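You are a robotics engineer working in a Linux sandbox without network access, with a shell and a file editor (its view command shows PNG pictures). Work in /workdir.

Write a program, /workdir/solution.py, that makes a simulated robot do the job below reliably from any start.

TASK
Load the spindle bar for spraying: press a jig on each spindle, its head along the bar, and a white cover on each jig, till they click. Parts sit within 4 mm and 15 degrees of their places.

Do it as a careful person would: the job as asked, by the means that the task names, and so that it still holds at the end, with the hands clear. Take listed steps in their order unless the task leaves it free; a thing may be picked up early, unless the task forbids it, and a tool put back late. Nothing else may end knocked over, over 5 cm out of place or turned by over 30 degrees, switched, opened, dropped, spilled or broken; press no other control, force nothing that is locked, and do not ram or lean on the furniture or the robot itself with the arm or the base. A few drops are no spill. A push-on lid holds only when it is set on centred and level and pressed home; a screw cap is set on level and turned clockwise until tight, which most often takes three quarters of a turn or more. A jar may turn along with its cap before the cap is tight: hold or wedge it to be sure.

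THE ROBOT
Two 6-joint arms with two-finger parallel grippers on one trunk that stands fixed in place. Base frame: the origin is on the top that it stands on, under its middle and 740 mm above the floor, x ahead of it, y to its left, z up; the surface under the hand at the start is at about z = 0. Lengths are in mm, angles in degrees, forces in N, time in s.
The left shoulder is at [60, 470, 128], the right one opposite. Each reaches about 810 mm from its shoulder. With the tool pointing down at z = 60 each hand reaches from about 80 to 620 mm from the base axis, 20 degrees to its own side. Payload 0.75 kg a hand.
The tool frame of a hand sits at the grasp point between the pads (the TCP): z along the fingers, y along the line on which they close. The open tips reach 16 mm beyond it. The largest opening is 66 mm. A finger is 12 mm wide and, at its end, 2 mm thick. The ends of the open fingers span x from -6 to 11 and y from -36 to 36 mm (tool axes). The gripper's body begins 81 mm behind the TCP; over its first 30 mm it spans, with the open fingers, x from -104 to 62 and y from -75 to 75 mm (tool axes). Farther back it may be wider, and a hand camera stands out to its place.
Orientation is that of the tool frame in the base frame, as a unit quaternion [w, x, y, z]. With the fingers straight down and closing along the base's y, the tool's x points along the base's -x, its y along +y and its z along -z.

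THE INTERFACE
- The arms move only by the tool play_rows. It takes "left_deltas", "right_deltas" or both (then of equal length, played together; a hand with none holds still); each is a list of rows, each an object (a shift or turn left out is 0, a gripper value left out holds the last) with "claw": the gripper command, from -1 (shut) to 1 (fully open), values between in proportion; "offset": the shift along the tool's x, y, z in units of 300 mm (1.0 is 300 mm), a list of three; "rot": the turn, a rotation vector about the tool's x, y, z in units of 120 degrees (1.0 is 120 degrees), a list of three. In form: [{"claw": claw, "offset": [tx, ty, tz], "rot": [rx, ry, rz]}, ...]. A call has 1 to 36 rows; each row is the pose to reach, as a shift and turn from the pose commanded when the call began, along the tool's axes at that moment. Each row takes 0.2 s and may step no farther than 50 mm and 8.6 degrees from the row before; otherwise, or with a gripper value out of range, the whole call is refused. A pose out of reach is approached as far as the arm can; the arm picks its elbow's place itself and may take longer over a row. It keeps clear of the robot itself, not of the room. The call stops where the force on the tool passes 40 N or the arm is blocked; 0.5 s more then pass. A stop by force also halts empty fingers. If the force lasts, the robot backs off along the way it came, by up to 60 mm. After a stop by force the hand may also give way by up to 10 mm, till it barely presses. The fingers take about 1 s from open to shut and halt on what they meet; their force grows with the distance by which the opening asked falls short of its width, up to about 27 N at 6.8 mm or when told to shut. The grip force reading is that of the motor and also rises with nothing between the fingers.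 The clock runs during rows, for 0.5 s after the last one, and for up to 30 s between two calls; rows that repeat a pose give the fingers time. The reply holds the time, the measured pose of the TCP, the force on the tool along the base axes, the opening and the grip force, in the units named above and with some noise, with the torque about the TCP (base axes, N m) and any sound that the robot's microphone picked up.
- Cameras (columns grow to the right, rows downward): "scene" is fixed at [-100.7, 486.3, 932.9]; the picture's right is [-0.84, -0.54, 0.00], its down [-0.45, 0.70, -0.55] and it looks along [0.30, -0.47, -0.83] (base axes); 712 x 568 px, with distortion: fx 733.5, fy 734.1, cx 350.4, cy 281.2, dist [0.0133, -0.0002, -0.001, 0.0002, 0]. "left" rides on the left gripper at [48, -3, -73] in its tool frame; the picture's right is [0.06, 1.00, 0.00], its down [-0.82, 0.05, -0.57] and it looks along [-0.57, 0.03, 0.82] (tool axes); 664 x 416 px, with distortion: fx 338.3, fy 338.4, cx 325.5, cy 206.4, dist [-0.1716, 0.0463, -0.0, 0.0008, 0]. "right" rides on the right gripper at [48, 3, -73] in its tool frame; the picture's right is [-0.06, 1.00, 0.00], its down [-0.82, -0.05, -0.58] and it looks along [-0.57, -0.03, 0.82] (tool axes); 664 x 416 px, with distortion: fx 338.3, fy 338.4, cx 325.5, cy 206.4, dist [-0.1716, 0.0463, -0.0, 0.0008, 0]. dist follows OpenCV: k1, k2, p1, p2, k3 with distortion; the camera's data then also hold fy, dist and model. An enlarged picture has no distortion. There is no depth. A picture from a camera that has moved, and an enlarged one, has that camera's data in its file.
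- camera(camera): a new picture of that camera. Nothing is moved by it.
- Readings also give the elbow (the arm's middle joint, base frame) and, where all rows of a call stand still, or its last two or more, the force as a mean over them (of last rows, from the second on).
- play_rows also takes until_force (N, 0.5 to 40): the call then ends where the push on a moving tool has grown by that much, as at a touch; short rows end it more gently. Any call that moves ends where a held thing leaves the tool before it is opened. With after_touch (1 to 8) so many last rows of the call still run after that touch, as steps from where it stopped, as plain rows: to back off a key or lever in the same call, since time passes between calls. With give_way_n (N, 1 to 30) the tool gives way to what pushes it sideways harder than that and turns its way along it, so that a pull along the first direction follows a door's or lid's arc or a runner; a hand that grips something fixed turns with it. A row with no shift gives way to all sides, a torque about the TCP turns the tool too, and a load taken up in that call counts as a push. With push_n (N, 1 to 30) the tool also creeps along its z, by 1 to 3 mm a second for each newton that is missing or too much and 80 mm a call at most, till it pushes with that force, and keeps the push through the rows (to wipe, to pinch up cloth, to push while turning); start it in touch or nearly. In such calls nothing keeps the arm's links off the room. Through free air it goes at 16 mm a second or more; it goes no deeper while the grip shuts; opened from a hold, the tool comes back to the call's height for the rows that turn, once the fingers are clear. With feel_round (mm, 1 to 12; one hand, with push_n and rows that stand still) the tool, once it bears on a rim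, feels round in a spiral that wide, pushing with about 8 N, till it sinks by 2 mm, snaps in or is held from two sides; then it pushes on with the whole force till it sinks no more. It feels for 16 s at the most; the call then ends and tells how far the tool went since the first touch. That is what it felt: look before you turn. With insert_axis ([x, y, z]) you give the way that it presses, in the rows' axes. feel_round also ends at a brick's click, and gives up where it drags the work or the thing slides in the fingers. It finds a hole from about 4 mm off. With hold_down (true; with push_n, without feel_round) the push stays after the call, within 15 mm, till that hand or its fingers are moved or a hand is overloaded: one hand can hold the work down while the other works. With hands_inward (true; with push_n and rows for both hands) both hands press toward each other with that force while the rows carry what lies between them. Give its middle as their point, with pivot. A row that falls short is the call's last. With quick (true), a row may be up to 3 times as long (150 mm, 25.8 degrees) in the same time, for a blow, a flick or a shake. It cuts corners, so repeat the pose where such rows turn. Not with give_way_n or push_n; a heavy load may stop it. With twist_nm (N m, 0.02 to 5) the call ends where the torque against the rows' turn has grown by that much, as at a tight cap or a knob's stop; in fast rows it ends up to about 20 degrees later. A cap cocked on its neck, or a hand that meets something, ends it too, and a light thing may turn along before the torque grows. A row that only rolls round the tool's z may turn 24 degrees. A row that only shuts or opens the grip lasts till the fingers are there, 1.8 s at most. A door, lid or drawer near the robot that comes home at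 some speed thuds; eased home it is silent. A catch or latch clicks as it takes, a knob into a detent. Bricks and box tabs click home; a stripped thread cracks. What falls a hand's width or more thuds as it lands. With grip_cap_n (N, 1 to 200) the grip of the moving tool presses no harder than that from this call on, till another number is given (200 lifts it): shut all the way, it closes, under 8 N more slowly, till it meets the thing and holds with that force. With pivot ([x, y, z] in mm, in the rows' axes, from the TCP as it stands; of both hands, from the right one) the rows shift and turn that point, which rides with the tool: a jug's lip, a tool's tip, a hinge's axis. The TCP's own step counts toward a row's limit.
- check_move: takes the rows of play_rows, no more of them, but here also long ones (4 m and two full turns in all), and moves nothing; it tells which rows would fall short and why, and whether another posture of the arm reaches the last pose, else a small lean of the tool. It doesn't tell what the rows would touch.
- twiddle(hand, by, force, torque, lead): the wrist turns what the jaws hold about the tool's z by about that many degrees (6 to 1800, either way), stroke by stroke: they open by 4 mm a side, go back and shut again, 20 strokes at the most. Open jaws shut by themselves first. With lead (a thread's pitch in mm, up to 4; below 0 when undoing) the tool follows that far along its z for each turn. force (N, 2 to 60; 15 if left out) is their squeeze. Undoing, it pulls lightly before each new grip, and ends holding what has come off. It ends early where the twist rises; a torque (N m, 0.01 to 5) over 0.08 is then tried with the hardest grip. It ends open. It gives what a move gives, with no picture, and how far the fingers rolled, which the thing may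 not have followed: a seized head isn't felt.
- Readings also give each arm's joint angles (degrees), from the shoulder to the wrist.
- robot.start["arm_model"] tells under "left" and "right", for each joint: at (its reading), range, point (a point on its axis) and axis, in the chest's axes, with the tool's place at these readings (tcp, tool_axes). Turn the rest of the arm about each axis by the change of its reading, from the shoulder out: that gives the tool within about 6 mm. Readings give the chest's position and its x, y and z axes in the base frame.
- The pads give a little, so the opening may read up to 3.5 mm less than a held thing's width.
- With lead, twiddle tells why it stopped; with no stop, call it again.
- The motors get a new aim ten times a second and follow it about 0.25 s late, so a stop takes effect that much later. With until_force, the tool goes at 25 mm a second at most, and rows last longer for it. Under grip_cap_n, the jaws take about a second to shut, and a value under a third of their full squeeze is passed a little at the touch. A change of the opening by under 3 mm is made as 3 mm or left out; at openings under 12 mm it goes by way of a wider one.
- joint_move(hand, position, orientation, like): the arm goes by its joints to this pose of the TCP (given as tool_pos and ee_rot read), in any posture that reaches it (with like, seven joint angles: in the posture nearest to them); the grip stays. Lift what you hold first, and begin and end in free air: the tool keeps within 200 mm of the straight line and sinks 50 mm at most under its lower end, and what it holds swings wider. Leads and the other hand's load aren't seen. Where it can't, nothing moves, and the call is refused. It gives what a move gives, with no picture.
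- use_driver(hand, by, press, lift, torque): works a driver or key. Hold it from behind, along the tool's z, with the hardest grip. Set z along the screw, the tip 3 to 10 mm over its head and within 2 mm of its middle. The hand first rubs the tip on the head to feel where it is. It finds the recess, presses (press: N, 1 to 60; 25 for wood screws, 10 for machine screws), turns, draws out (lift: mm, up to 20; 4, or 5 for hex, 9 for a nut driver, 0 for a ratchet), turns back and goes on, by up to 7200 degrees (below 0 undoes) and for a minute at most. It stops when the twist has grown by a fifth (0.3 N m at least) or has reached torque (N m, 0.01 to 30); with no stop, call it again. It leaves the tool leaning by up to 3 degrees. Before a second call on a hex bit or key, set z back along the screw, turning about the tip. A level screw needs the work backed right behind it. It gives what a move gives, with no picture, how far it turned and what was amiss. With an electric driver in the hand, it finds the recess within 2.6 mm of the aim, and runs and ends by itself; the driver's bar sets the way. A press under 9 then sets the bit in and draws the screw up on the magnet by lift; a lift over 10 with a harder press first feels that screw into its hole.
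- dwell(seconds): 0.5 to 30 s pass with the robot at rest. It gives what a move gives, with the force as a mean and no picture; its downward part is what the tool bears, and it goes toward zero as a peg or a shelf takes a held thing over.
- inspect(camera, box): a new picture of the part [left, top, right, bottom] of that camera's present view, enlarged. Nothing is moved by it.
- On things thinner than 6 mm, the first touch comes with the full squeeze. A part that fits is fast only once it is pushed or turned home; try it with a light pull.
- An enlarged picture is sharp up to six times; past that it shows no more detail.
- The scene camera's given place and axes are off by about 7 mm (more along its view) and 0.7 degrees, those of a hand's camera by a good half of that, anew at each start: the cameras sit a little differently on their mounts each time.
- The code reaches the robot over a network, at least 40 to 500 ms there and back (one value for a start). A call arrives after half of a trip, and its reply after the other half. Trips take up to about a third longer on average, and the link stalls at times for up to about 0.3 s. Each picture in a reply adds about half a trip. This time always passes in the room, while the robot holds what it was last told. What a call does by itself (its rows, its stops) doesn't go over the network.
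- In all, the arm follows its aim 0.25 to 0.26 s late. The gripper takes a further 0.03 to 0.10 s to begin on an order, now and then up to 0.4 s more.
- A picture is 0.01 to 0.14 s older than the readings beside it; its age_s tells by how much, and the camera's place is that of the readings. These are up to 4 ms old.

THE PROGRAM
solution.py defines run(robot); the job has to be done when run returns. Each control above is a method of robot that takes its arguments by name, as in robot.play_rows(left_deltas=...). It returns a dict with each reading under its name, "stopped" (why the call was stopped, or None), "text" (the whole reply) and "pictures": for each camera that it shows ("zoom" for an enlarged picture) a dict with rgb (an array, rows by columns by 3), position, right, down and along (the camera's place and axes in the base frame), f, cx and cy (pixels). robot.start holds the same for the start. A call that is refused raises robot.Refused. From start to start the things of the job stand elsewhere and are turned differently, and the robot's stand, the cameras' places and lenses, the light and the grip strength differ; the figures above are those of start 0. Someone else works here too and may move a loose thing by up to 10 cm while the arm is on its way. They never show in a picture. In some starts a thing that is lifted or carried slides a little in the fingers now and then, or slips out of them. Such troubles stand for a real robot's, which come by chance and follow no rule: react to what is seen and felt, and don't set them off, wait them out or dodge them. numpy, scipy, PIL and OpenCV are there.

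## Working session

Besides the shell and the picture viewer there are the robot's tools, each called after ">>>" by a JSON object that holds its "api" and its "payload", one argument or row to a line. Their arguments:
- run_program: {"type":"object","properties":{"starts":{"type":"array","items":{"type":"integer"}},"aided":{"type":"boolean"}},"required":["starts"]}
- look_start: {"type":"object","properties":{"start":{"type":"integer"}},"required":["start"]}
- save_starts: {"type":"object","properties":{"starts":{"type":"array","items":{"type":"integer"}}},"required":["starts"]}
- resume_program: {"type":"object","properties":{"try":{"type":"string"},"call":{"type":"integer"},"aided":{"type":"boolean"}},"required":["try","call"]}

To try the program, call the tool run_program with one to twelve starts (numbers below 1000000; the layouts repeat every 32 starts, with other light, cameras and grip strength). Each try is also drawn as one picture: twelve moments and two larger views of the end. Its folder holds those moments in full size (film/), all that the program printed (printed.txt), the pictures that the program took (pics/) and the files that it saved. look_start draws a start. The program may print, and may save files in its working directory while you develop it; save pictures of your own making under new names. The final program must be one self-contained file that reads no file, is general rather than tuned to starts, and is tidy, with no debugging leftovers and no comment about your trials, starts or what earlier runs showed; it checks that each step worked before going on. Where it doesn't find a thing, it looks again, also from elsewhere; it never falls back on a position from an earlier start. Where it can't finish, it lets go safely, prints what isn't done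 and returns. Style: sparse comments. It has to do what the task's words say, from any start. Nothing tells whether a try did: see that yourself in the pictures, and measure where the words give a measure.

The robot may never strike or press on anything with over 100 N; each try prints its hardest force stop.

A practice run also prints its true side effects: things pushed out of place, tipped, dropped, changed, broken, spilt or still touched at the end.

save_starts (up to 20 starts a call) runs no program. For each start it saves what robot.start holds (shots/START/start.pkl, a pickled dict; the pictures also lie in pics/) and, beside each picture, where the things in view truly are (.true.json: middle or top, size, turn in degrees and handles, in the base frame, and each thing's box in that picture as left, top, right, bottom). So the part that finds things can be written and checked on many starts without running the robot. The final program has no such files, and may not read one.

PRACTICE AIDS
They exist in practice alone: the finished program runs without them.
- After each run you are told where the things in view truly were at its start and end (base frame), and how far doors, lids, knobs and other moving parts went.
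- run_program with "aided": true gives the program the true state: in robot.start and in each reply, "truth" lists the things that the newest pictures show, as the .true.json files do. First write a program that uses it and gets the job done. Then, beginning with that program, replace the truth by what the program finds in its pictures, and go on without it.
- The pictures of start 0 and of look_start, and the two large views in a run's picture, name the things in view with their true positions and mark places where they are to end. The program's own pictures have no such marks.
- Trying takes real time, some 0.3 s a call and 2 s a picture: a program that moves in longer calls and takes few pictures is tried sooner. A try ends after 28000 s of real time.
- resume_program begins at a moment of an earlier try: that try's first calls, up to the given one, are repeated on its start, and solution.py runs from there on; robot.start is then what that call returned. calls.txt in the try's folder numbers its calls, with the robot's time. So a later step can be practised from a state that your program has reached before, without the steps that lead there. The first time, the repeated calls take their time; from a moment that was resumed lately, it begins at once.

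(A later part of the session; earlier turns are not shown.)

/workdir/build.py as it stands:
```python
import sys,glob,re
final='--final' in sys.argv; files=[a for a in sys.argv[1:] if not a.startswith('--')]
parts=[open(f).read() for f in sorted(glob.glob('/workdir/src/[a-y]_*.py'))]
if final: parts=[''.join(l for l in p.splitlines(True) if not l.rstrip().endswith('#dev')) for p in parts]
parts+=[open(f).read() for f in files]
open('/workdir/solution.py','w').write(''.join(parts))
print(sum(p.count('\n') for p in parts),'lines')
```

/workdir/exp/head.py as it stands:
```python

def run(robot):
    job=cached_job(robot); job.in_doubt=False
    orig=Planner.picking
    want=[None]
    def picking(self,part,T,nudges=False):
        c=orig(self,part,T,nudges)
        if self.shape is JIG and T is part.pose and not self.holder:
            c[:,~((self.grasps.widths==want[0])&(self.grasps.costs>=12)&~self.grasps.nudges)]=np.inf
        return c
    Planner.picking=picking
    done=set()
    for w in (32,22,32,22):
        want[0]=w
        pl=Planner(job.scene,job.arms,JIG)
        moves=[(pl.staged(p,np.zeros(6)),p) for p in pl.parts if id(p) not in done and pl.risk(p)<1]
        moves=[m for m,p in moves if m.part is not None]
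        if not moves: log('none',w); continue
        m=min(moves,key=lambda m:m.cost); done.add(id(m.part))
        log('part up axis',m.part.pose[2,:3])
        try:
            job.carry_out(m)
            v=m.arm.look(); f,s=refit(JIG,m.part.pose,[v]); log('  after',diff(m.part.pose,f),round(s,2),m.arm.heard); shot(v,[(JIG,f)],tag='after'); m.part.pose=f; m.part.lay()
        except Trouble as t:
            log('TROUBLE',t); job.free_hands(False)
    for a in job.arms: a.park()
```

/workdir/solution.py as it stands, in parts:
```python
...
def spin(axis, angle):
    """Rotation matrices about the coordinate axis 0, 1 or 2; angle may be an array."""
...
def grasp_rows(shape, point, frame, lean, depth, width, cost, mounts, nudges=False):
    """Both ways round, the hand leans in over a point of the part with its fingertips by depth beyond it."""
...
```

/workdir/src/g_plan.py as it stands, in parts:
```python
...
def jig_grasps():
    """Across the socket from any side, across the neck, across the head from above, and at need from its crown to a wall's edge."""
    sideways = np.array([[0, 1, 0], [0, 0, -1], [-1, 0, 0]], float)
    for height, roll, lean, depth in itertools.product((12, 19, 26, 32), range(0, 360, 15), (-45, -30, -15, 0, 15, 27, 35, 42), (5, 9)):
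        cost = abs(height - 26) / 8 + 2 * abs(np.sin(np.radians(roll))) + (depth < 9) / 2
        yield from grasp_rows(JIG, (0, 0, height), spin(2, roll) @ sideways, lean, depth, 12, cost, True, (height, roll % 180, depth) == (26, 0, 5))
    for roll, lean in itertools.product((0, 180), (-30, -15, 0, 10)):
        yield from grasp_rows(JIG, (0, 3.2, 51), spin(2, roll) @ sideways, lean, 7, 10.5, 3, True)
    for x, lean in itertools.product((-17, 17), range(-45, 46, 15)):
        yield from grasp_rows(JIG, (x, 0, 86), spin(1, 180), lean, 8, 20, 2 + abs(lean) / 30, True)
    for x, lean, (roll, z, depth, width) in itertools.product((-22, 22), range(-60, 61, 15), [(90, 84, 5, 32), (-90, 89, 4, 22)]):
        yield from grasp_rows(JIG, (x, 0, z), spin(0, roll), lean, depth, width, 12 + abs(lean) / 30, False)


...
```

```bash
cd /workdir && sed -i 's/\[(90, 84, 5, 32), (-90, 89, 4, 22)\]/[(90, 84, 5, 31), (-90, 89, 4, 22)]/' src/g_plan.py && sed -i 's/for w in (32,22,32,22):/for w in (22,22,31):/' exp/head.py && python build.py exp/base.py exp/head.py
```

```text
2038 lines
```

>>> {"api": "run_program", "payload": {
  "starts": [24,14,30]
}}

```text
start 24: the program ran to its end; ended at 69 s after 41 calls; force stops 0; side effects: none; picture: runs/039_start24/film.png
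truly, at the start (base frame, mm): clean jig middle [91.0, 157.0, 8.0], turned -180.0 degrees; clean jig middle [454.0, 354.0, 10.0], turned 134.0 degrees; clean jig middle [174.0, -5.0, 8.0], turned 14.0 degrees; clean jig middle [164.0, 305.0, 8.0], turned -156.0 degrees; clean jig middle [294.0, 335.0, 8.0], turned 166.0 degrees; clean jig middle [367.0, 178.0, 19.0], turned -88.0 degrees; bare cover middle [302.0, -24.0, 12.0], turned 18.0 degrees; bare cover middle [171.0, -324.0, 12.0], turned -120.0 degrees; bare cover middle [56.0, -156.0, 12.0], turned -48.0 degrees; bare cover middle [468.0, -249.0, 12.0], turned 75.0 degrees; bare cover middle [159.0, 68.0, 12.0], turned 178.0 degrees; bare cover middle [193.0, -210.0, 20.0], turned -90.0 degrees; supply blister tray middle [235.0, -170.0, 8.0], turned -90.0 degrees; leaflet middle [555.0, 38.0, 133.0], turned -95.0 degrees
truly, at the end (base frame, mm): clean jig middle [91.0, 157.0, 8.0], turned -180.0 degrees; clean jig middle [455.0, 354.0, 10.0], turned 135.0 degrees; clean jig middle [156.0, 0.0, 8.0], turned 58.0 degrees; clean jig middle [164.0, 305.0, 8.0], turned -156.0 degrees; clean jig middle [294.0, 335.0, 8.0], turned 166.0 degrees; clean jig middle [367.0, 178.0, 19.0], turned -88.0 degrees; bare cover middle [302.0, -24.0, 12.0], turned 18.0 degrees; bare cover middle [171.0, -324.0, 12.0], turned -120.0 degrees; bare cover middle [56.0, -156.0, 12.0], turned -48.0 degrees; bare cover middle [468.0, -249.0, 12.0], turned 75.0 degrees; bare cover middle [159.0, 68.0, 12.0], turned 178.0 degrees; bare cover middle [193.0, -210.0, 20.0], turned -90.0 degrees; scrap tray middle [350.0, 750.0, 15.0], turned -90.0 degrees

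start 14: the program ran to its end; ended at 110 s after 55 calls; force stops 0; side effects: none; picture: runs/039_start14/film.png
truly, at the start (base frame, mm): clean jig middle [320.0, 275.0, 8.0], turned -22.0 degrees; clean jig middle [228.0, 359.0, 10.0], turned -139.0 degrees; clean jig middle [78.0, 119.0, 8.0], turned -15.0 degrees; clean jig middle [254.0, 452.0, 10.0], turned -144.0 degrees; clean jig middle [264.0, 6.0, 8.0], turned 83.0 degrees; clean jig middle [245.0, 60.0, 55.0], turned 0.0 degrees; bare cover middle [159.0, 87.0, 12.0], turned -97.0 degrees; bare cover middle [329.0, 34.0, 12.0], turned 112.0 degrees; bare cover middle [95.0, -98.0, 12.0], turned -60.0 degrees; bare cover middle [78.0, -217.0, 12.0], turned 106.0 degrees; bare cover middle [168.0, -11.0, 12.0], turned 95.0 degrees; bare cover middle [396.0, -323.0, 12.0], turned -3.0 degrees; supply blister tray middle [235.0, -170.0, 8.0], turned -90.0 degrees; leaflet middle [559.0, 69.0, 133.0], turned -92.0 degrees
truly, at the end (base frame, mm): clean jig middle [319.0, 279.0, 8.0], turned -180.0 degrees; clean jig middle [228.0, 359.0, 10.0], turned -139.0 degrees; clean jig middle [78.0, 119.0, 8.0], turned -15.0 degrees; clean jig middle [254.0, 454.0, 10.0], turned -145.0 degrees; clean jig middle [264.0, 6.0, 8.0], turned 83.0 degrees; clean jig middle [246.0, 59.0, 55.0], turned -1.0 degrees; bare cover middle [159.0, 87.0, 12.0], turned -97.0 degrees; bare cover middle [329.0, 34.0, 12.0], turned 112.0 degrees; bare cover middle [95.0, -98.0, 12.0], turned -60.0 degrees; bare cover middle [78.0, -217.0, 12.0], turned 106.0 degrees; bare cover middle [168.0, -11.0, 12.0], turned 95.0 degrees; bare cover middle [396.0, -323.0, 12.0], turned -3.0 degrees; scrap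 tray middle [350.0, 750.0, 15.0], turned -90.0 degrees

start 30: the program ran to its end; ended at 65 s after 41 calls; force stops 0; side effects: none; picture: runs/039_start30/film.png
truly, at the start (base frame, mm): clean jig middle [153.0, 277.0, 8.0], turned 165.0 degrees; clean jig middle [284.0, 295.0, 40.0], turned -16.0 degrees; clean jig middle [380.0, 38.0, 8.0], turned -173.0 degrees; clean jig middle [150.0, 103.0, 8.0], turned -26.0 degrees; clean jig middle [381.0, 170.0, 8.0], turned -22.0 degrees; clean jig middle [363.0, 368.0, 8.0], turned 144.0 degrees; bare cover middle [327.0, -79.0, 20.0], turned -90.0 degrees; bare cover middle [381.0, -198.0, 12.0], turned 84.0 degrees; bare cover middle [282.0, 30.0, 12.0], turned 63.0 degrees; bare cover middle [163.0, -138.0, 12.0], turned -63.0 degrees; bare cover middle [139.0, -33.0, 12.0], turned -129.0 degrees; bare cover middle [304.0, -274.0, 12.0], turned -26.0 degrees; supply blister tray middle [285.0, -120.0, 8.0], turned -90.0 degrees; leaflet middle [584.0, -74.0, 133.0], turned -87.0 degrees
truly, at the end (base frame, mm): clean jig middle [153.0, 277.0, 8.0], turned 165.0 degrees; clean jig middle [282.0, 293.0, 40.0], turned -17.0 degrees; clean jig middle [380.0, 38.0, 8.0], turned -173.0 degrees; clean jig middle [159.0, 79.0, 8.0], turned -61.0 degrees; clean jig middle [381.0, 170.0, 8.0], turned -22.0 degrees; clean jig middle [363.0, 368.0, 8.0], turned 144.0 degrees; bare cover middle [327.0, -79.0, 20.0], turned -90.0 degrees; bare cover middle [381.0, -198.0, 12.0], turned 84.0 degrees; bare cover middle [282.0, 30.0, 12.0], turned 63.0 degrees; bare cover middle [163.0, -138.0, 12.0], turned -63.0 degrees; bare cover middle [139.0, -33.0, 12.0], turned -129.0 degrees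; bare cover middle [304.0, -274.0, 12.0], turned -26.0 degrees
```

```bash
cd /workdir && for s in 24 14 30; do cat runs/039_start$s/log.txt; echo; echo ---; done
```

```text
part up axis [ 0. -1.  0.]
MOVE left jig [456.1 352.7  10.5] (array([316.7, 425. ]), array([ 0., -1.,  0.])) 18.5 tip[22  4 89] a[0. 1. 0.] x[1. 0. 0.] 34.0 3.2
 examine 2 [ 0.3 -6.1  0.3 -4.7 -0.1 -0.1] [ 0.7  2.3  0.   0.7 -0.8  0.9] 0.53
[0][1] grasp [-0.1 -0.9  0.5 -0.2  0.2  0.3] [-4.1  2.4  0. ] opening 17.8 22 [-0.4  0.3  0.2  0.2  0.1 -0.1] [-4.1  1.6  0. ]
TROUBLE the fingers didn't close on a jig as planned
  leave [-0.1 -0.   1. ] 0.7
none 22
part up axis [0.  1.  0.1]
MOVE right jig [176.5  -6.1   9. ] (array([116.7,  25. ]), array([0. , 1. , 0.1])) 18.6 tip[-22  -5  84] a[ 0. -1.  0.] x[-1.  0.  0.] 43.0 8.3
 examine 2 [ 0.5 -1.4  0.5 -1.1 -0.7 -1.6] [-0.1  0.3 -0.1  0.5  0.2  0.6] 0.75
[2][3] grasp [-0.3  0.5  0.3 -0.   0.1  0.1] [-0.4  1.2  2.5] opening 29.2 31 [ 0.1  1.1  1.1 -0.1  0.2  0.3] [0.1 2.  7.6]
 in hand [-1.3 -3.  -0.3 -0.5  1.9  1.4] 0.71 0.71 29.2
[4] in hand [ 0.5 -2.3  0.1 -1.2 -0.1  0.2] 0.65 0.65 29.2
[5] down [-0.7 -0.6  0.1  0.2  0.1 -0. ] [-0.5  1.1  1.8] 7.4 0.2
  after [ 0.8 -0.8 -0.2 -0.5 -1.8 -1.1] 0.74 set()
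[6]
---
part up axis [ 0. -1. -0.]
MOVE left jig [257.1 451.8  10.5] (array([295. , 443.3]), array([ 0., -1.,  0.])) 18.9 tip[-22   4  89] a[0. 1. 0.] x[1. 0. 0.] 34.0 3.1
 examine 2 [ 0.8 -1.1 -0.5 -0.2 -0.4  0.1] [ 0.2 -1.6  0.3 -2.7 -0.4  0.9] 0.72
[0][1] grasp [-0.6 -0.5 -0.4  0.1 -0.1  0.1] [ 3.2 -1.  -0.5] opening 17.2 22 [-0.6  0.2 -0.5 -0.  -0.3 -0. ] [ 3.  -0.5 -0.9]
TROUBLE the fingers didn't close on a jig as planned
  leave [0. 0. 1.] 0.7
part up axis [-0. -0.  1.]
MOVE right jig [247.2  60.1  55. ] (array([ 230., -320.]), array([ 0., -1.,  0.])) 39.9 tip[-22   4  89] a[0. 1. 0.] x[-1.  0. -0.] 34.0 9.1
 examine 2 [-0.8 -4.1  0.6 -3.7  0.6 -1.1] [ 2.2 -1.  -0.  -1.8 -0.8 -0.3] 0.71
[2][3] grasp [ 0.2 -0.1 -0.5  0.1 -0.1 -0.2] [-1.6 -3.3  1.1] opening 17.8 22 [ 0.3 -0.2  0.4  0.1 -0.1 -0.2] [-2.8 -4.4  1.7]
TROUBLE the fingers didn't close on a jig as planned
  leave [-0.  -1.   0.1] 1.3
part up axis [0.  1.  0.1]
MOVE left jig [322.7 275.    9. ] (array([320., 230.]), array([0. , 1. , 0.1])) 19.0 tip[22 -5 84] a[ 0. -1.  0.] x[-1.  0.  0.] 43.0 60.7
 examine 2 [-0.4  0.4  0.3 -0.2  0.   0.1] [ 0.1 -0.3 -0.1 -0.4 -0.1 -0.9] 0.76
[4][5] grasp [ 0.1 -0.2 -0.5 -0.1  0.2 -0.1] [ 0.8 -1.6  1.5] opening 29.0 31 [ 1.1  0.   1.4  0.3  0.2 -0.1] [ 0.  -0.3  1.2]
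 in hand [-1.4  2.  -0.6  1.7  0.2 -1.2] 0.81 0.81 28.9
[6] in hand [ 0.2  0.5 -0.2  0.5 -0.1 -0.4] 0.82 0.82 28.9
[7] down [ 0.6  0.2 -0.5 -0.3  0.1 -0.2] [-1.2  0.4  5.8] 4.8 1.2
  after [-1.6  0.  -1.2 -0.7 -0.  -1.8] 0.82 set()
[8]
---
part up axis [-0. -1. -0.]
MOVE left jig [282.  297.9  39.9] (array([175. , 203.3]), array([ 0., -1.,  0.])) 20.7 tip[-22   4  89] a[0. 1. 0.] x[-1.  0. -0.] 34.0 3.1
 examine 2 [-0.2 -0.8 -0.  -0.   0.2 -0.5] [-0.1 -0.4  0.5 -2.   0.8 -1.8] 0.71
[0][1] grasp [ 0.5 -0.3 -0.1 -0.  -0.1  0.1] [ 1.3 -1.8  1. ] opening 16.8 22 [ 1.  -0.8  0.5  0.2  0.1  0.1] [0.9 1.3 2.3]
TROUBLE the fingers didn't close on a jig as planned
  leave [-0.   0.1  1. ] 0.5
none 22
part up axis [-0.   1.   0.1]
MOVE left jig [150.4 104.1   9. ] (array([203.3, 105. ]), array([0. , 1. , 0.1])) 18.7 tip[22 -5 84] a[ 0. -1.  0.] x[-1.  0.  0.] 43.0 27.8
 examine 2 [ 0.6 -0.6  0.2  0.  -0.1  0.1] [ 0.   0.  -0.1 -0.4 -0.1 -1.2] 0.83
[2][3] grasp [-0.1  0.1  0.5 -0.2  0.1 -0.1] [ 0.8 -0.4  1.7] opening 29.0 31 [ 0.1 -0.7  1.4  0.1  0.2  0.4] [ 0.6 -0.1  6.9]
 in hand [ 0.6  0.6  0.1  1.1 -0.4 -1.1] 0.8 0.8 29.0
[4] in hand [-0.   0.2 -0.   0.1  0.  -0.3] 0.84 0.84 29.0
[5] down [ 0.9  0.5  0.3 -0.1 -0.2  0.1] [-0.8  4.9  3.4] 4.3 0.2
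  after [ 0.1 -0.7  0.2 -0.8 -0.2 -2.4] 0.85 set()
[6]
---
```

```bash
cd /workdir && sed -n 60,125p src/b_shapes.py; python - <<'EOF'
import solution as s, numpy as np, itertools
for z,w in [(89,22),(89,20),(90,20),(89.5,20.5),(90,19.5)]:
    rows=[g for x,lean in itertools.product((-22,22),range(-60,61,15)) for g in s.grasp_rows(s.JIG,(x,0,z),s.spin(0,-90),lean,4,w,12,False)]
    print(z,w,len(rows))
EOF
```

```text
    def edges_of(sheet):
        found = []
        for s in (sheet, sheet.swapaxes(0, 1)):
            at, along = (s[:, 1:] + s[:, :-1]) / 2, np.diff(s, axis=1)
            across = np.diff(at, axis=0)
            if np.allclose(s[0], s[-1]):
                sides = across, -np.roll(across, 1, 0)
                at, along = at[:-1], along[:-1]
            else:
                sides = np.concatenate([across, -across[-1:]]), np.concatenate([across[:1], -across])
            found.append(np.reshape([at, along, *sides], (4, -1, 3)))
        return np.concatenate(found, 1)

    def distance(self, points):
        """Distance from the surface, good up to 16 mm."""
        index = np.rint(points - self.corner).astype(np.int32)
        return self.field[tuple(np.clip(index[..., k], 0, self.field.shape[k] - 1) for k in range(3))]

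    def displacement(self, A, B):
        """How far apart two poses put any of its points."""
        return norm(apply(A, self.points) - apply(B, self.points), axis=1).max()

    def hides(self, points, directions):
        """Whether rays from these points run into the body."""
        steps = np.arange(0, 1.4 * self.radius, 1.1, dtype=np.float32)[:, None, None]
        return (self.distance(points.astype(np.float32) + steps * directions.astype(np.float32)) < 0.5).any(0)


def jig_shape():
    """Origin at the socket's mouth, z up the stem, x along the head, the long wall at +y."""
    socket = lathe([(3.8, 0), (6, 0), (6, 36), (6.3, 36.6), (6.3, 39.6), (3.5, 41.6)])
    neck = np.array([box_sides((-w, w), y, [z])[0] for z, w, y in
                     [(41, 5, (-2.6, 3.2)), (55, 5.3, (2.7, 6.8)), (64, 6.3, (5.9, 9.1)), (68, 7.6, (7.2, 9.7))]])
    sections = [(8, 100, 78, 68), (26, 100, 78, 68), (30, 99.6, 79, 69.5), (33, 96.5, 80, 70)]
    heads = [np.array([arch(sign * x, 9.8, top, top - 90, feet) for x, top, *feet in sections]) for sign in (-1, 1)]
    bridge = grid([-8, 8], [9.8], [68, 91]).reshape(2, 2, 3)
    ribs = [grid([x], [-8.5, 8.5], [79, 85]).reshape(2, 2, 3) for x in (-9, 9)]
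    return Shape([socket, neck, *heads, bridge], ribs)


def cover_shape():
    """Origin in the middle, x along the cover, z toward its crown."""
    half = [(19.5, 12.1, 15.5, -13), (26.5, 12.1, 15.5, -15.8), (29, 12.1, 15.5, -15.8),
            (33.1, 11.1, 15.2, -15.4), (35.1, 10.5, 12.5, -13.4), (36.1, 9.9, 10.8, -11.1)]
    sections = [(-x, *rest) for x, *rest in half[::-1]] + half
    return Shape([np.array([arch(x, w, top, top - 3.3, (foot, foot), 3.0) for x, w, top, foot in sections])])


JIG, COVER = jig_shape(), cover_shape()
JIG.name, COVER.name = "jig", "cover"

# The bar, rack and tray have x along their length and the origin on the table.
PINS = 90.0 * (np.arange(6) - 2.5)
BAR_TOP, SEAT_HEIGHT, PIN_TOP = 16.0, 36.0, 68.0
COVER_HEIGHT = 88.0     # of a seated cover's middle over its jig's origin
PIN = [(6.5, 16), (6.5, 19), (5, 19), (5, SEAT_HEIGHT), (3.1, SEAT_HEIGHT), (3.1, 64), (1.5, PIN_TOP)]
BAR = Shape([plate((-275, 275), (-25, 25), BAR_TOP)] + [lathe(PIN, x) for x in PINS],
            [box_sides((-275, 275), (-25, 25), (0, BAR_TOP))], step=3.5, field=False)
SPINDLE = Shape([lathe(PIN)], field=False)
HOLES = 44.0 * (np.arange(6) - 2.5)
RACK = Shape([plate((-135, 135), (-20, 20), 30)],
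             [box_sides((-135, 135), (-20, 20), (0, 30)), plate((-152, 152), (-20, 20), 5)], step=3.5, field=False)
# The tray is light and catches on a finger, so it counts as 2 mm larger all round.
TRAY = Shape([plate((-90, 90), (-68, 68), 15)], [box_sides((-90, 90), (-68, 68), (0, 15))], step=3, field=False)
# The leaflet is a tent; its origin is the middle of its front foot, and it faces +y.
LEAFLET = Shape([np.array([[(x, 0, 0), (x, -141, 265)] for x in (-210, 210)], float)],
89 22 36
89 20 36
90 20 16
89.5 20.5 36
90 19.5 4
```

```bash
cd /workdir && sed -i 's/(-90, 89, 4, 22)\]/(-90, 89, 4, 20)]/' src/g_plan.py && sed -i 's/for w in (22,22,31):/for w in (20,20):/' exp/head.py && python build.py exp/base.py exp/head.py
```

```text
2038 lines
```

>>> {"api": "run_program", "payload": {
  "starts": [24,14,30]
}}

```text
start 24: the program ran to its end; ended at 49 s after 30 calls; force stops 0; side effects: none; picture: runs/040_start24/film.png
truly, at the start (base frame, mm): clean jig middle [91.0, 157.0, 8.0], turned -180.0 degrees; clean jig middle [454.0, 354.0, 10.0], turned 134.0 degrees; clean jig middle [174.0, -5.0, 8.0], turned 14.0 degrees; clean jig middle [164.0, 305.0, 8.0], turned -156.0 degrees; clean jig middle [294.0, 335.0, 8.0], turned 166.0 degrees; clean jig middle [367.0, 178.0, 19.0], turned -88.0 degrees; bare cover middle [302.0, -24.0, 12.0], turned 18.0 degrees; bare cover middle [171.0, -324.0, 12.0], turned -120.0 degrees; bare cover middle [56.0, -156.0, 12.0], turned -48.0 degrees; bare cover middle [468.0, -249.0, 12.0], turned 75.0 degrees; bare cover middle [159.0, 68.0, 12.0], turned 178.0 degrees; bare cover middle [193.0, -210.0, 20.0], turned -90.0 degrees; supply blister tray middle [235.0, -170.0, 8.0], turned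 -90.0 degrees; leaflet middle [555.0, 38.0, 133.0], turned -95.0 degrees
truly, at the end (base frame, mm): clean jig middle [91.0, 157.0, 8.0], turned -180.0 degrees; clean jig middle [358.0, 400.0, 10.0], turned -119.0 degrees; clean jig middle [174.0, -5.0, 8.0], turned 14.0 degrees; clean jig middle [164.0, 305.0, 8.0], turned -156.0 degrees; clean jig middle [294.0, 335.0, 8.0], turned 166.0 degrees; clean jig middle [367.0, 178.0, 19.0], turned -88.0 degrees; bare cover middle [302.0, -24.0, 12.0], turned 18.0 degrees; bare cover middle [171.0, -324.0, 12.0], turned -120.0 degrees; bare cover middle [56.0, -156.0, 12.0], turned -48.0 degrees; bare cover middle [468.0, -249.0, 12.0], turned 75.0 degrees; bare cover middle [159.0, 68.0, 12.0], turned 178.0 degrees; bare cover middle [193.0, -210.0, 20.0], turned -90.0 degrees; scrap tray middle [350.0, 750.0, 15.0], turned -90.0 degrees

start 14: the program ran to its end; ended at 138 s after 81 calls; force stops 0; side effects: none; picture: runs/040_start14/film.png
truly, at the start (base frame, mm): clean jig middle [320.0, 275.0, 8.0], turned -22.0 degrees; clean jig middle [228.0, 359.0, 10.0], turned -139.0 degrees; clean jig middle [78.0, 119.0, 8.0], turned -15.0 degrees; clean jig middle [254.0, 452.0, 10.0], turned -144.0 degrees; clean jig middle [264.0, 6.0, 8.0], turned 83.0 degrees; clean jig middle [245.0, 60.0, 55.0], turned 0.0 degrees; bare cover middle [159.0, 87.0, 12.0], turned -97.0 degrees; bare cover middle [329.0, 34.0, 12.0], turned 112.0 degrees; bare cover middle [95.0, -98.0, 12.0], turned -60.0 degrees; bare cover middle [78.0, -217.0, 12.0], turned 106.0 degrees; bare cover middle [168.0, -11.0, 12.0], turned 95.0 degrees; bare cover middle [396.0, -323.0, 12.0], turned -3.0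 degrees; supply blister tray middle [235.0, -170.0, 8.0], turned -90.0 degrees; leaflet middle [559.0, 69.0, 133.0], turned -92.0 degrees
truly, at the end (base frame, mm): clean jig middle [320.0, 275.0, 8.0], turned -22.0 degrees; clean jig middle [228.0, 359.0, 10.0], turned -139.0 degrees; clean jig middle [78.0, 119.0, 8.0], turned -15.0 degrees; clean jig middle [385.0, 225.0, 86.0], turned -92.0 degrees; clean jig middle [264.0, 6.0, 8.0], turned 83.0 degrees; clean jig middle [276.0, -319.0, 10.0], turned -91.0 degrees; bare cover middle [159.0, 87.0, 12.0], turned -97.0 degrees; bare cover middle [329.0, 34.0, 12.0], turned 112.0 degrees; bare cover middle [95.0, -98.0, 12.0], turned -60.0 degrees; bare cover middle [78.0, -217.0, 12.0], turned 106.0 degrees; bare cover middle [168.0, -11.0, 12.0], turned 95.0 degrees; bare cover middle [396.0, -323.0, 12.0], turned -3.0 degrees; scrap tray middle [350.0, 750.0, 15.0], turned -90.0 degrees

start 30: the program ran to its end; ended at 64 s after 43 calls; force stops 0; side effects: none; picture: runs/040_start30/film.png
truly, at the start (base frame, mm): clean jig middle [153.0, 277.0, 8.0], turned 165.0 degrees; clean jig middle [284.0, 295.0, 40.0], turned -16.0 degrees; clean jig middle [380.0, 38.0, 8.0], turned -173.0 degrees; clean jig middle [150.0, 103.0, 8.0], turned -26.0 degrees; clean jig middle [381.0, 170.0, 8.0], turned -22.0 degrees; clean jig middle [363.0, 368.0, 8.0], turned 144.0 degrees; bare cover middle [327.0, -79.0, 20.0], turned -90.0 degrees; bare cover middle [381.0, -198.0, 12.0], turned 84.0 degrees; bare cover middle [282.0, 30.0, 12.0], turned 63.0 degrees; bare cover middle [163.0, -138.0, 12.0], turned -63.0 degrees; bare cover middle [139.0, -33.0, 12.0], turned -129.0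 degrees; bare cover middle [304.0, -274.0, 12.0], turned -26.0 degrees; supply blister tray middle [285.0, -120.0, 8.0], turned -90.0 degrees; leaflet middle [584.0, -74.0, 133.0], turned -87.0 degrees
truly, at the end (base frame, mm): clean jig middle [153.0, 277.0, 8.0], turned 165.0 degrees; clean jig middle [435.0, 5.0, 86.0], turned -89.0 degrees; clean jig middle [380.0, 38.0, 8.0], turned -173.0 degrees; clean jig middle [150.0, 103.0, 8.0], turned -26.0 degrees; clean jig middle [381.0, 170.0, 8.0], turned -22.0 degrees; clean jig middle [363.0, 368.0, 8.0], turned 144.0 degrees; bare cover middle [327.0, -79.0, 20.0], turned -90.0 degrees; bare cover middle [381.0, -198.0, 12.0], turned 84.0 degrees; bare cover middle [282.0, 30.0, 12.0], turned 63.0 degrees; bare cover middle [163.0, -138.0, 12.0], turned -63.0 degrees; bare cover middle [139.0, -33.0, 12.0], turned -129.0 degrees; bare cover middle [304.0, -274.0, 12.0], turned -26.0 degrees
```

```bash
cd /workdir && for s in 24 14 30; do cat runs/040_start$s/log.txt; echo; echo ---; done
```

```text
part up axis [ 0. -1.  0.]
MOVE left jig [456.1 352.7  10.5] (array([316.7, 425. ]), array([ 0., -1.,  0.])) 18.5 tip[22  4 89] a[0. 1. 0.] x[1. 0. 0.] 32.0 3.2
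 examine 2 [ 0.2 -6.3  0.3 -4.9 -0.  -0.2] [-0.3  0.1  0.1 -0.7 -0.2  0.7] 0.66
[0][1] grasp [-1.   0.7  0.2 -0.1 -0.4  0. ] [-3.   1.6 -0.6] opening 17.4 20 [-1.1  2.  -0.  -0.5 -0.3  0. ] [-2.7  0.9  2. ]
 in hand [-1.6 -3.4 -3.4 -2.5  0.8 -1.5] 0.64 0.64 17.4
[2] in hand [-0.3 -1.7 -0.1 -1.1  0.1 -0.1] 0.63 0.63 17.3
[3] down [-0.3 -0.7 -0.2  0.1 -0.1 -0.3] [ 3.2 -1.5 -2.2] 5.9 0.9
  leave [-0.3 -0.3  0.9] 0.6
  after [ 1.  -6.7  2.1 -6.2 -1.1  0.5] 0.71 set()
[4]none 20

---
part up axis [ 0. -1. -0.]
MOVE left jig [257.1 451.8  10.5] (array([295. , 443.3]), array([ 0., -1.,  0.])) 18.9 tip[-22   4  89] a[0. 1. 0.] x[1. 0. 0.] 32.0 3.1
 examine 2 [ 0.7 -1.2 -0.4 -0.2 -0.4  0.1] [ 0.2 -1.4  0.3 -2.7 -0.5  1.3] 0.71
[0][1] grasp [-0.2 -0.1 -0.2  0.1  0.  -0.1] [-0.3 -0.3  2.5] opening 17.2 20 [-0.   0.1  0.5  0.1 -0.1  0.4] [ 1.4 -0.1  3.4]
 in hand [-0.9 -6.7 -1.8 -4.4  0.4 -0.7] 0.82 0.82 17.0
[2] REPLAN 5 2.9
 in hand [ 0.2 -2.   0.  -1.6 -0.2  0.6] 0.85 0.85 16.9
[3] in hand [-0.  -0.3 -0.  -0.3 -0.   0.2] 0.87 0.87 16.9
[4] target [ 0. -0.  0.] 0.0
   above [-0.8  0.4 37.1 -0.  -0.   0.2] F [ 0.3 -2.3  0.3]
   short 9.8 2.1 [ 0.3 -0.9 -0.   0.5  1.2 -0.5] ['clock: 49.1']
   in [ 0.3  2.9 31.7  1.7 -1.2  0.1] F [-2.4  1.9 14.3]
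 in hand [-0.2 -3.6 -0.3 -2.1  0.1  0.1] 0.87 0.87 16.6
[5] target [ 0. -0.  0.] 0.0
   above [ 0.8  0.4 37.2  0.2 -0.  -0.2] F [ 0.   0.1 -3.3]
   in [ 0.5 -0.1 20.8 -0.2  0.1 -0.1] F [-1.3  2.1  1.2]
   down [ 0.2 -2.3  1.9  0.1 -0.3 -0. ] F [-0.4  1.1  2.9]
   F 4 [-0.9  3.3  6.4] -1.4
   F 8 [-0.7 -0.4  9.9] -1.7
   F 12 [-0.4  3.1 14.5] -1.9
   !! left ['heard: snap'] None 68.4
   F 16 [-1.5  2.2 19.5] -2.6
   pushed [-0.1 -0.2 -0.4 -0.3 -0.9  0.2] F [1.4 0.1 0.8]
 seat True [ 0.3 -3.  -0.3 -3.5 -0.5  0.2] 0.8
[6]  after [ 0.5 -4.3  0.  -4.7 -0.6  0.3] 0.81 {'snap'}
[7]part up axis [-0. -0.  1.]
MOVE right jig [247.2  60.1  55. ] (array([ 230., -320.]), array([ 0., -1.,  0.])) 39.9 tip[-22   4  89] a[0. 1. 0.] x[-1.  0. -0.] 32.0 9.1
 examine 2 [-0.7 -4.9  0.5 -4.   0.5 -0.9] [ 1.7 -0.8 -0.1 -1.5 -0.7 -0.3] 0.69
[8][9] grasp [ 0.7 -0.3  0.  -0.1  0.2  0.2] [-0.6  0.8  1.7] opening 17.9 20 [ 1.6 -0.1 -0.1 -0.2  0.3  0.1] [-0.4  2.   2.9]
  leave [0. 0. 1.] 20.0
 in hand [ 1.5 -2.9 -0.2 -2.  -0.7  1.1] 0.77 0.77 17.3
[10] in hand [-0.4 -1.4 -0.1  0.2 -0.5  1. ] 0.65 0.65 17.2
[11] down [-1.2 -0.9  0.6  0.3 -0.   0.1] [-0.4 -0.7  0.4] 3.2 0.1
  leave [-0.  0.  1.] 1.4
  after [-1.2 -6.  -1.  -6.2  0.9 -1.1] 0.77 set()
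[12]
---
part up axis [-0. -1. -0.]
MOVE left jig [282.  297.9  39.9] (array([150., 200.]), array([ 0., -1.,  0.])) 20.5 tip[22  4 89] a[0. 1. 0.] x[-1.  0. -0.] 32.0 3.1
 examine 2 [ 0.1 -1.3 -0.  -0.1  0.  -0.5] [-0.2 -1.   0.7 -3.   0.7 -1.6] 0.74
[0][1] grasp [-0.   0.2 -0.6  0.1 -0.1  0. ] [ 0.6 -1.5  1.6] opening 17.2 20 [ 0.6 -0.4  0.5 -0.   0.  -0.1] [-1.8  1.7  0.9]
  leave [0. 0. 1.] 9.0
 in hand [-1.4 -6.7 -1.2 -4.1  0.6  1. ] 0.83 0.83 17.2
[2] REPLAN 2 0.7
 in hand [-0.  -1.5  0.1 -1.   0.1  0. ] 0.87 0.87 16.8
[3]   short 8.7 1.1 [-0.2  0.7  0.1 -0.5  0.1  0.3] ['clock: 35.3']
 in hand [-0.1 -0.6 -0.1 -0.5  0.1 -0.1] 0.87 0.87 16.8
[4] target [ 0.  0. -0.] 0.0
   above [-0.5 -0.6 36.8 -0.3 -0.2  0.3] F [-1.3  5.7  1.2]
   in [-0.9  0.3 19.5 -0.2  0.6  0.2] F [-1.8  7.3  1.8]
   down [-0.9  0.4  1.8  0.2  0.5  0.1] F [-0.2  3.3  7.5]
   F 4 [1.  0.2 8. ] -0.7
   F 8 [ 3.3 -3.8 11.5] -1.0
   F 12 [ 3.3 -4.3 15. ] -1.5
   !! left ['heard: snap'] None 51.3
   F 16 [ 3.6 -3.6 18.7] -2.5
   pushed [-1.5  1.3 -0.1  0.1  1.  -0.1] F [0.4 2.1 0.5]
 seat True [ 0.1 -2.1  0.3 -2.5  0.6 -0.1] 0.85
[5]  after [-0.1 -2.9  0.5 -3.5  0.8 -0.5] 0.86 {'snap'}
[6]none 20

---
```

```bash
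cd /workdir && cp -r src old/src_040 && ls runs | sed 's/.*_start//' | sort -n | uniq | tr '\n' ' '; python build.py exp/base.py
```

```text
0 1 2 3 4 5 6 7 8 9 10 11 12 13 14 15 16 17 18 19 20 21 22 23 24 25 26 27 28 29 30 31 33 37 47 52 54 66 68 77 78 92 96 97 98 99 102 103 104 105 106 107 108 112 113 115 117 118 119 120 122 123 124 125 126 127 133 141 142 143 146 148 2012 lines
```

>>> {"api": "run_program", "payload": {
  "starts": [139,149,150,151,130,156]
}}

```text
start 139: the program ran to its end; ended at 1357 s after 817 calls; force stops 0; side effects: none; picture: runs/041_start139/film.png
truly, at the start (base frame, mm): clean jig middle [145.0, -11.0, 8.0], turned 77.0 degrees; clean jig middle [159.0, 77.0, 8.0], turned 67.0 degrees; clean jig middle [166.0, 249.0, 8.0], turned -109.0 degrees; clean jig middle [175.0, 325.0, 8.0], turned 176.0 degrees; clean jig middle [459.0, -121.0, 44.0], turned 93.0 degrees; clean jig middle [53.0, -167.0, 8.0], turned -168.0 degrees; bare cover middle [338.0, -350.0, 12.0], turned -148.0 degrees; bare cover middle [116.0, -321.0, 12.0], turned 170.0 degrees; bare cover middle [66.0, 133.0, 12.0], turned -46.0 degrees; bare cover middle [222.0, -26.0, 12.0], turned -94.0 degrees; bare cover middle [193.0, -129.0, 20.0], turned -90.0 degrees; bare cover middle [302.0, -27.0, 12.0], turned 149.0 degrees; supply blister tray middle [235.0, -170.0, 8.0], turned -90.0 degrees; leaflet middle [537.0, 16.0, 133.0], turned -87.0 degrees
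truly, at the end (base frame, mm): clean jig middle [385.0, -135.0, 86.0], turned 91.0 degrees; clean jig middle [385.0, -225.0, 86.0], turned 92.0 degrees; clean jig middle [385.0, 225.0, 86.0], turned 89.0 degrees; clean jig middle [385.0, 45.0, 86.0], turned 89.0 degrees; clean jig middle [385.0, 135.0, 86.0], turned -92.0 degrees; clean jig middle [385.0, -45.0, 86.0], turned 91.0 degrees; bare cover middle [385.0, 225.0, 124.0], turned 90.0 degrees; bare cover middle [385.0, 45.0, 124.0], turned -90.0 degrees; bare cover middle [385.0, -225.0, 124.0], turned 91.0 degrees; bare cover middle [385.0, -135.0, 124.0], turned 90.0 degrees; bare cover middle [385.0, -45.0, 124.0], turned -89.0 degrees; bare cover middle [385.0, 135.0, 124.0], turned 88.0 degrees; scrap tray middle [350.0, 750.0, 15.0], turned -90.0 degrees
Trouble: a cover isn't where it was
All six jigs and covers are home.

start 149: the program ran to its end; ended at 1644 s after 984 calls; force stops 0; side effects: none; picture: runs/041_start149/film.png
truly, at the start (base frame, mm): clean jig middle [116.0, 321.0, 8.0], turned -66.0 degrees; clean jig middle [295.0, 243.0, 8.0], turned 159.0 degrees; clean jig middle [327.0, 174.0, 8.0], turned -19.0 degrees; clean jig middle [332.0, 349.0, 8.0], turned -119.0 degrees; clean jig middle [463.0, 158.0, 43.0], turned 92.0 degrees; clean jig middle [290.0, -17.0, 8.0], turned -147.0 degrees; bare cover middle [155.0, 61.0, 12.0], turned -8.0 degrees; bare cover middle [368.0, -314.0, 12.0], turned -59.0 degrees; bare cover middle [235.0, -129.0, 20.0], turned -90.0 degrees; bare cover middle [133.0, -25.0, 12.0], turned 40.0 degrees; bare cover middle [75.0, 186.0, 12.0], turned -82.0 degrees; bare cover middle [84.0, -251.0, 12.0], turned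 -95.0 degrees; supply blister tray middle [235.0, -170.0, 8.0], turned -90.0 degrees
truly, at the end (base frame, mm): clean jig middle [385.0, -45.0, 86.0], turned 89.0 degrees; clean jig middle [385.0, 135.0, 86.0], turned 89.0 degrees; clean jig middle [385.0, 45.0, 86.0], turned 89.0 degrees; clean jig middle [385.0, 225.0, 86.0], turned 89.0 degrees; clean jig middle [385.0, -135.0, 86.0], turned -90.0 degrees; clean jig middle [385.0, -225.0, 86.0], turned 91.0 degrees; bare cover middle [385.0, 135.0, 124.0], turned 90.0 degrees; bare cover middle [385.0, -45.0, 124.0], turned -90.0 degrees; bare cover middle [385.0, -225.0, 124.0], turned -90.0 degrees; bare cover middle [385.0, 225.0, 124.0], turned 90.0 degrees; bare cover middle [385.0, 45.0, 124.0], turned -91.0 degrees; bare cover middle [385.0, -135.0, 124.0], turned 90.0 degrees; scrap tray middle [350.0, 750.0, 15.0], turned -90.0 degrees
Trouble: a jig isn't where it was
Trouble: out of reach
All six jigs and covers are home.

start 150: the program ran to its end; ended at 1661 s after 854 calls; force stops 0; side effects: none; picture: runs/041_start150/film.png
truly, at the start (base frame, mm): clean jig middle [144.0, 163.0, 8.0], turned -60.0 degrees; clean jig middle [415.0, 253.0, 35.0], turned 48.0 degrees; clean jig middle [352.0, 370.0, 8.0], turned 175.0 degrees; clean jig middle [419.0, 109.0, 29.0], turned 73.0 degrees; clean jig middle [122.0, -126.0, 8.0], turned 62.0 degrees; clean jig middle [382.0, -203.0, 8.0], turned -1.0 degrees; bare cover middle [251.0, 217.0, 12.0], turned 104.0 degrees; bare cover middle [197.0, -11.0, 12.0], turned -83.0 degrees; bare cover middle [381.0, -63.0, 12.0], turned 105.0 degrees; bare cover middle [295.0, -282.0, 12.0], turned 8.0 degrees; bare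 cover middle [351.0, 38.0, 12.0], turned -85.0 degrees; bare cover middle [232.0, 33.0, 12.0], turned -49.0 degrees; supply blister tray middle [285.0, -120.0, 8.0], turned -90.0 degrees; leaflet middle [572.0, 114.0, 133.0], turned -94.0 degrees
truly, at the end (base frame, mm): clean jig middle [435.0, 5.0, 86.0], turned 89.0 degrees; clean jig middle [435.0, 275.0, 86.0], turned -90.0 degrees; clean jig middle [435.0, 185.0, 86.0], turned 90.0 degrees; clean jig middle [435.0, 95.0, 86.0], turned 90.0 degrees; clean jig middle [435.0, -175.0, 86.0], turned 91.0 degrees; clean jig middle [435.0, -85.0, 86.0], turned 90.0 degrees; bare cover middle [435.0, 5.0, 124.0], turned 90.0 degrees; bare cover middle [435.0, 185.0, 124.0], turned 90.0 degrees; bare cover middle [435.0, -175.0, 124.0], turned -90.0 degrees; bare cover middle [435.0, -85.0, 124.0], turned -90.0 degrees; bare cover middle [435.0, 275.0, 124.0], turned 91.0 degrees; bare cover middle [435.0, 95.0, 124.0], turned 90.0 degrees
Trouble: a jig isn't where it was
All six jigs and covers are home.

start 151: the program ran to its end; ended at 1396 s after 832 calls; force stops 0; side effects: none; picture: runs/041_start151/film.png
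truly, at the start (base frame, mm): clean jig middle [205.0, 329.0, 8.0], turned 118.0 degrees; clean jig middle [382.0, 89.0, 8.0], turned -25.0 degrees; clean jig middle [442.0, 377.0, 8.0], turned 96.0 degrees; clean jig middle [161.0, 191.0, 8.0], turned 43.0 degrees; clean jig middle [216.0, 231.0, 10.0], turned 19.0 degrees; clean jig middle [493.0, 21.0, 45.0], turned 85.0 degrees; bare cover middle [327.0, -79.0, 20.0], turned -90.0 degrees; bare cover middle [109.0, -39.0, 12.0], turned -116.0 degrees; bare cover middle [391.0, -151.0, 12.0], turned -93.0 degrees; bare cover middle [277.0, 4.0, 12.0], turned 8.0 degrees; bare cover middle [170.0, -215.0, 12.0], turned -167.0 degrees; bare cover middle [144.0, 78.0, 12.0], turned -151.0 degrees; supply blister tray middle [285.0, -120.0, 8.0], turned -90.0 degrees; leaflet middle [580.0, 30.0, 133.0], turned -96.0 degrees
truly, at the end (base frame, mm): clean jig middle [435.0, -85.0, 86.0], turned 89.0 degrees; clean jig middle [435.0, 95.0, 86.0], turned 89.0 degrees; clean jig middle [435.0, 275.0, 86.0], turned 88.0 degrees; clean jig middle [435.0, 185.0, 86.0], turned 89.0 degrees; clean jig middle [435.0, -175.0, 86.0], turned -90.0 degrees; clean jig middle [435.0, 5.0, 86.0], turned -91.0 degrees; bare cover middle [435.0, -175.0, 124.0], turned 90.0 degrees; bare cover middle [435.0, 185.0, 124.0], turned -90.0 degrees; bare cover middle [435.0, -85.0, 124.0], turned 90.0 degrees; bare cover middle [435.0, 275.0, 124.0], turned -91.0 degrees; bare cover middle [435.0, 95.0, 124.0], turned 90.0 degrees; bare cover middle [435.0, 5.0, 124.0], turned 90.0 degrees
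Trouble: out of reach
All six jigs and covers are home.

start 130: the program ran to its end; ended at 2122 s after 1152 calls; force stops 0; side effects: none; picture: runs/041_start130/film.png
truly, at the start (base frame, mm): clean jig middle [434.0, 204.0, 30.0], turned -95.0 degrees; clean jig middle [441.0, 358.0, 50.0], turned -149.0 degrees; clean jig middle [376.0, 35.0, 8.0], turned -162.0 degrees; clean jig middle [189.0, 19.0, 8.0], turned -26.0 degrees; clean jig middle [376.0, 124.0, 15.0], turned 134.0 degrees; bare cover middle [162.0, 57.0, 12.0], turned -122.0 degrees; bare cover middle [177.0, -88.0, 12.0], turned -101.0 degrees; bare cover middle [285.0, 12.0, 12.0], turned 94.0 degrees; bare cover middle [335.0, -194.0, 20.0], turned -86.0 degrees; bare cover middle [219.0, -227.0, 12.0], turned 84.0 degrees; bare cover middle [293.0, -197.0, 20.0], turned -86.0 degrees; supply blister tray middle [332.0, -153.0, 8.0], turned -86.0 degrees; leaflet middle [588.0, 62.0, 133.0], turned -86.0 degrees
truly, at the end (base frame, mm): clean jig middle [435.0, 185.0, 86.0], turned -90.0 degrees; clean jig middle [435.0, -175.0, 86.0], turned 90.0 degrees; clean jig middle [435.0, 5.0, 86.0], turned 89.0 degrees; clean jig middle [435.0, -85.0, 86.0], turned 90.0 degrees; clean jig middle [435.0, 95.0, 86.0], turned 90.0 degrees; clean jig middle [435.0, 275.0, 86.0], turned 90.0 degrees; bare cover middle [435.0, 5.0, 124.0], turned 90.0 degrees; bare cover middle [435.0, 275.0, 124.0], turned 90.0 degrees; bare cover middle [435.0, 185.0, 124.0], turned 90.0 degrees; bare cover middle [435.0, -175.0, 124.0], turned 90.0 degrees; bare cover middle [435.0, 95.0, 124.0], turned 90.0 degrees; bare cover middle [435.0, -85.0, 124.0], turned 90.0 degrees
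Trouble: a jig isn't on as it should be
Trouble: a jig isn't where it was
Trouble: stopped in row 7 (left hand): the held thing left the tool; the commanded pose is now the measured one
Trouble: stopped in row 5 (left hand): the held thing left the tool; the commanded pose is now the measured one
All six jigs and covers are home.

start 156: the program ran to its end; ended at 1422 s after 836 calls; force stops 0; side effects: none; picture: runs/041_start156/film.png
truly, at the start (base frame, mm): clean jig middle [468.0, 173.0, 29.0], turned 147.0 degrees; clean jig middle [375.0, 258.0, 8.0], turned -27.0 degrees; clean jig middle [298.0, -30.0, 8.0], turned -177.0 degrees; clean jig middle [218.0, 4.0, 8.0], turned -6.0 degrees; clean jig middle [172.0, 48.0, 8.0], turned 150.0 degrees; clean jig middle [210.0, 340.0, 8.0], turned 125.0 degrees; bare cover middle [159.0, -200.0, 12.0], turned -47.0 degrees; bare cover middle [360.0, -24.0, 12.0], turned -26.0 degrees; bare cover middle [262.0, -353.0, 12.0], turned 4.0 degrees; bare cover middle [285.0, -210.0, 20.0], turned -90.0 degrees; bare cover middle [226.0, 186.0, 12.0], turned -77.0 degrees; bare cover middle [144.0, -91.0, 12.0], turned -22.0 degrees; supply blister tray middle [285.0, -170.0, 8.0], turned -90.0 degrees; leaflet middle [587.0, 109.0, 133.0], turned -89.0 degrees
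truly, at the end (base frame, mm): clean jig middle [435.0, 135.0, 86.0], turned -89.0 degrees; clean jig middle [435.0, -225.0, 86.0], turned 91.0 degrees; clean jig middle [435.0, -135.0, 86.0], turned 90.0 degrees; clean jig middle [435.0, -45.0, 86.0], turned 90.0 degrees; clean jig middle [435.0, 45.0, 86.0], turned 89.0 degrees; clean jig middle [435.0, 225.0, 86.0], turned 90.0 degrees; bare cover middle [435.0, 225.0, 124.0], turned 90.0 degrees; bare cover middle [435.0, 45.0, 124.0], turned -90.0 degrees; bare cover middle [435.0, -135.0, 124.0], turned -90.0 degrees; bare cover middle [435.0, -225.0, 124.0], turned 90.0 degrees; bare cover middle [435.0, -45.0, 124.0], turned 90.0 degrees; bare cover middle [435.0, 135.0, 124.0], turned 90.0 degrees; scrap tray middle [400.0, 750.0, 15.0], turned -90.0 degrees
Trouble: stopped in row 5 (left hand): the held thing left the tool; the commanded pose is now the measured one
All six jigs and covers are home.
```

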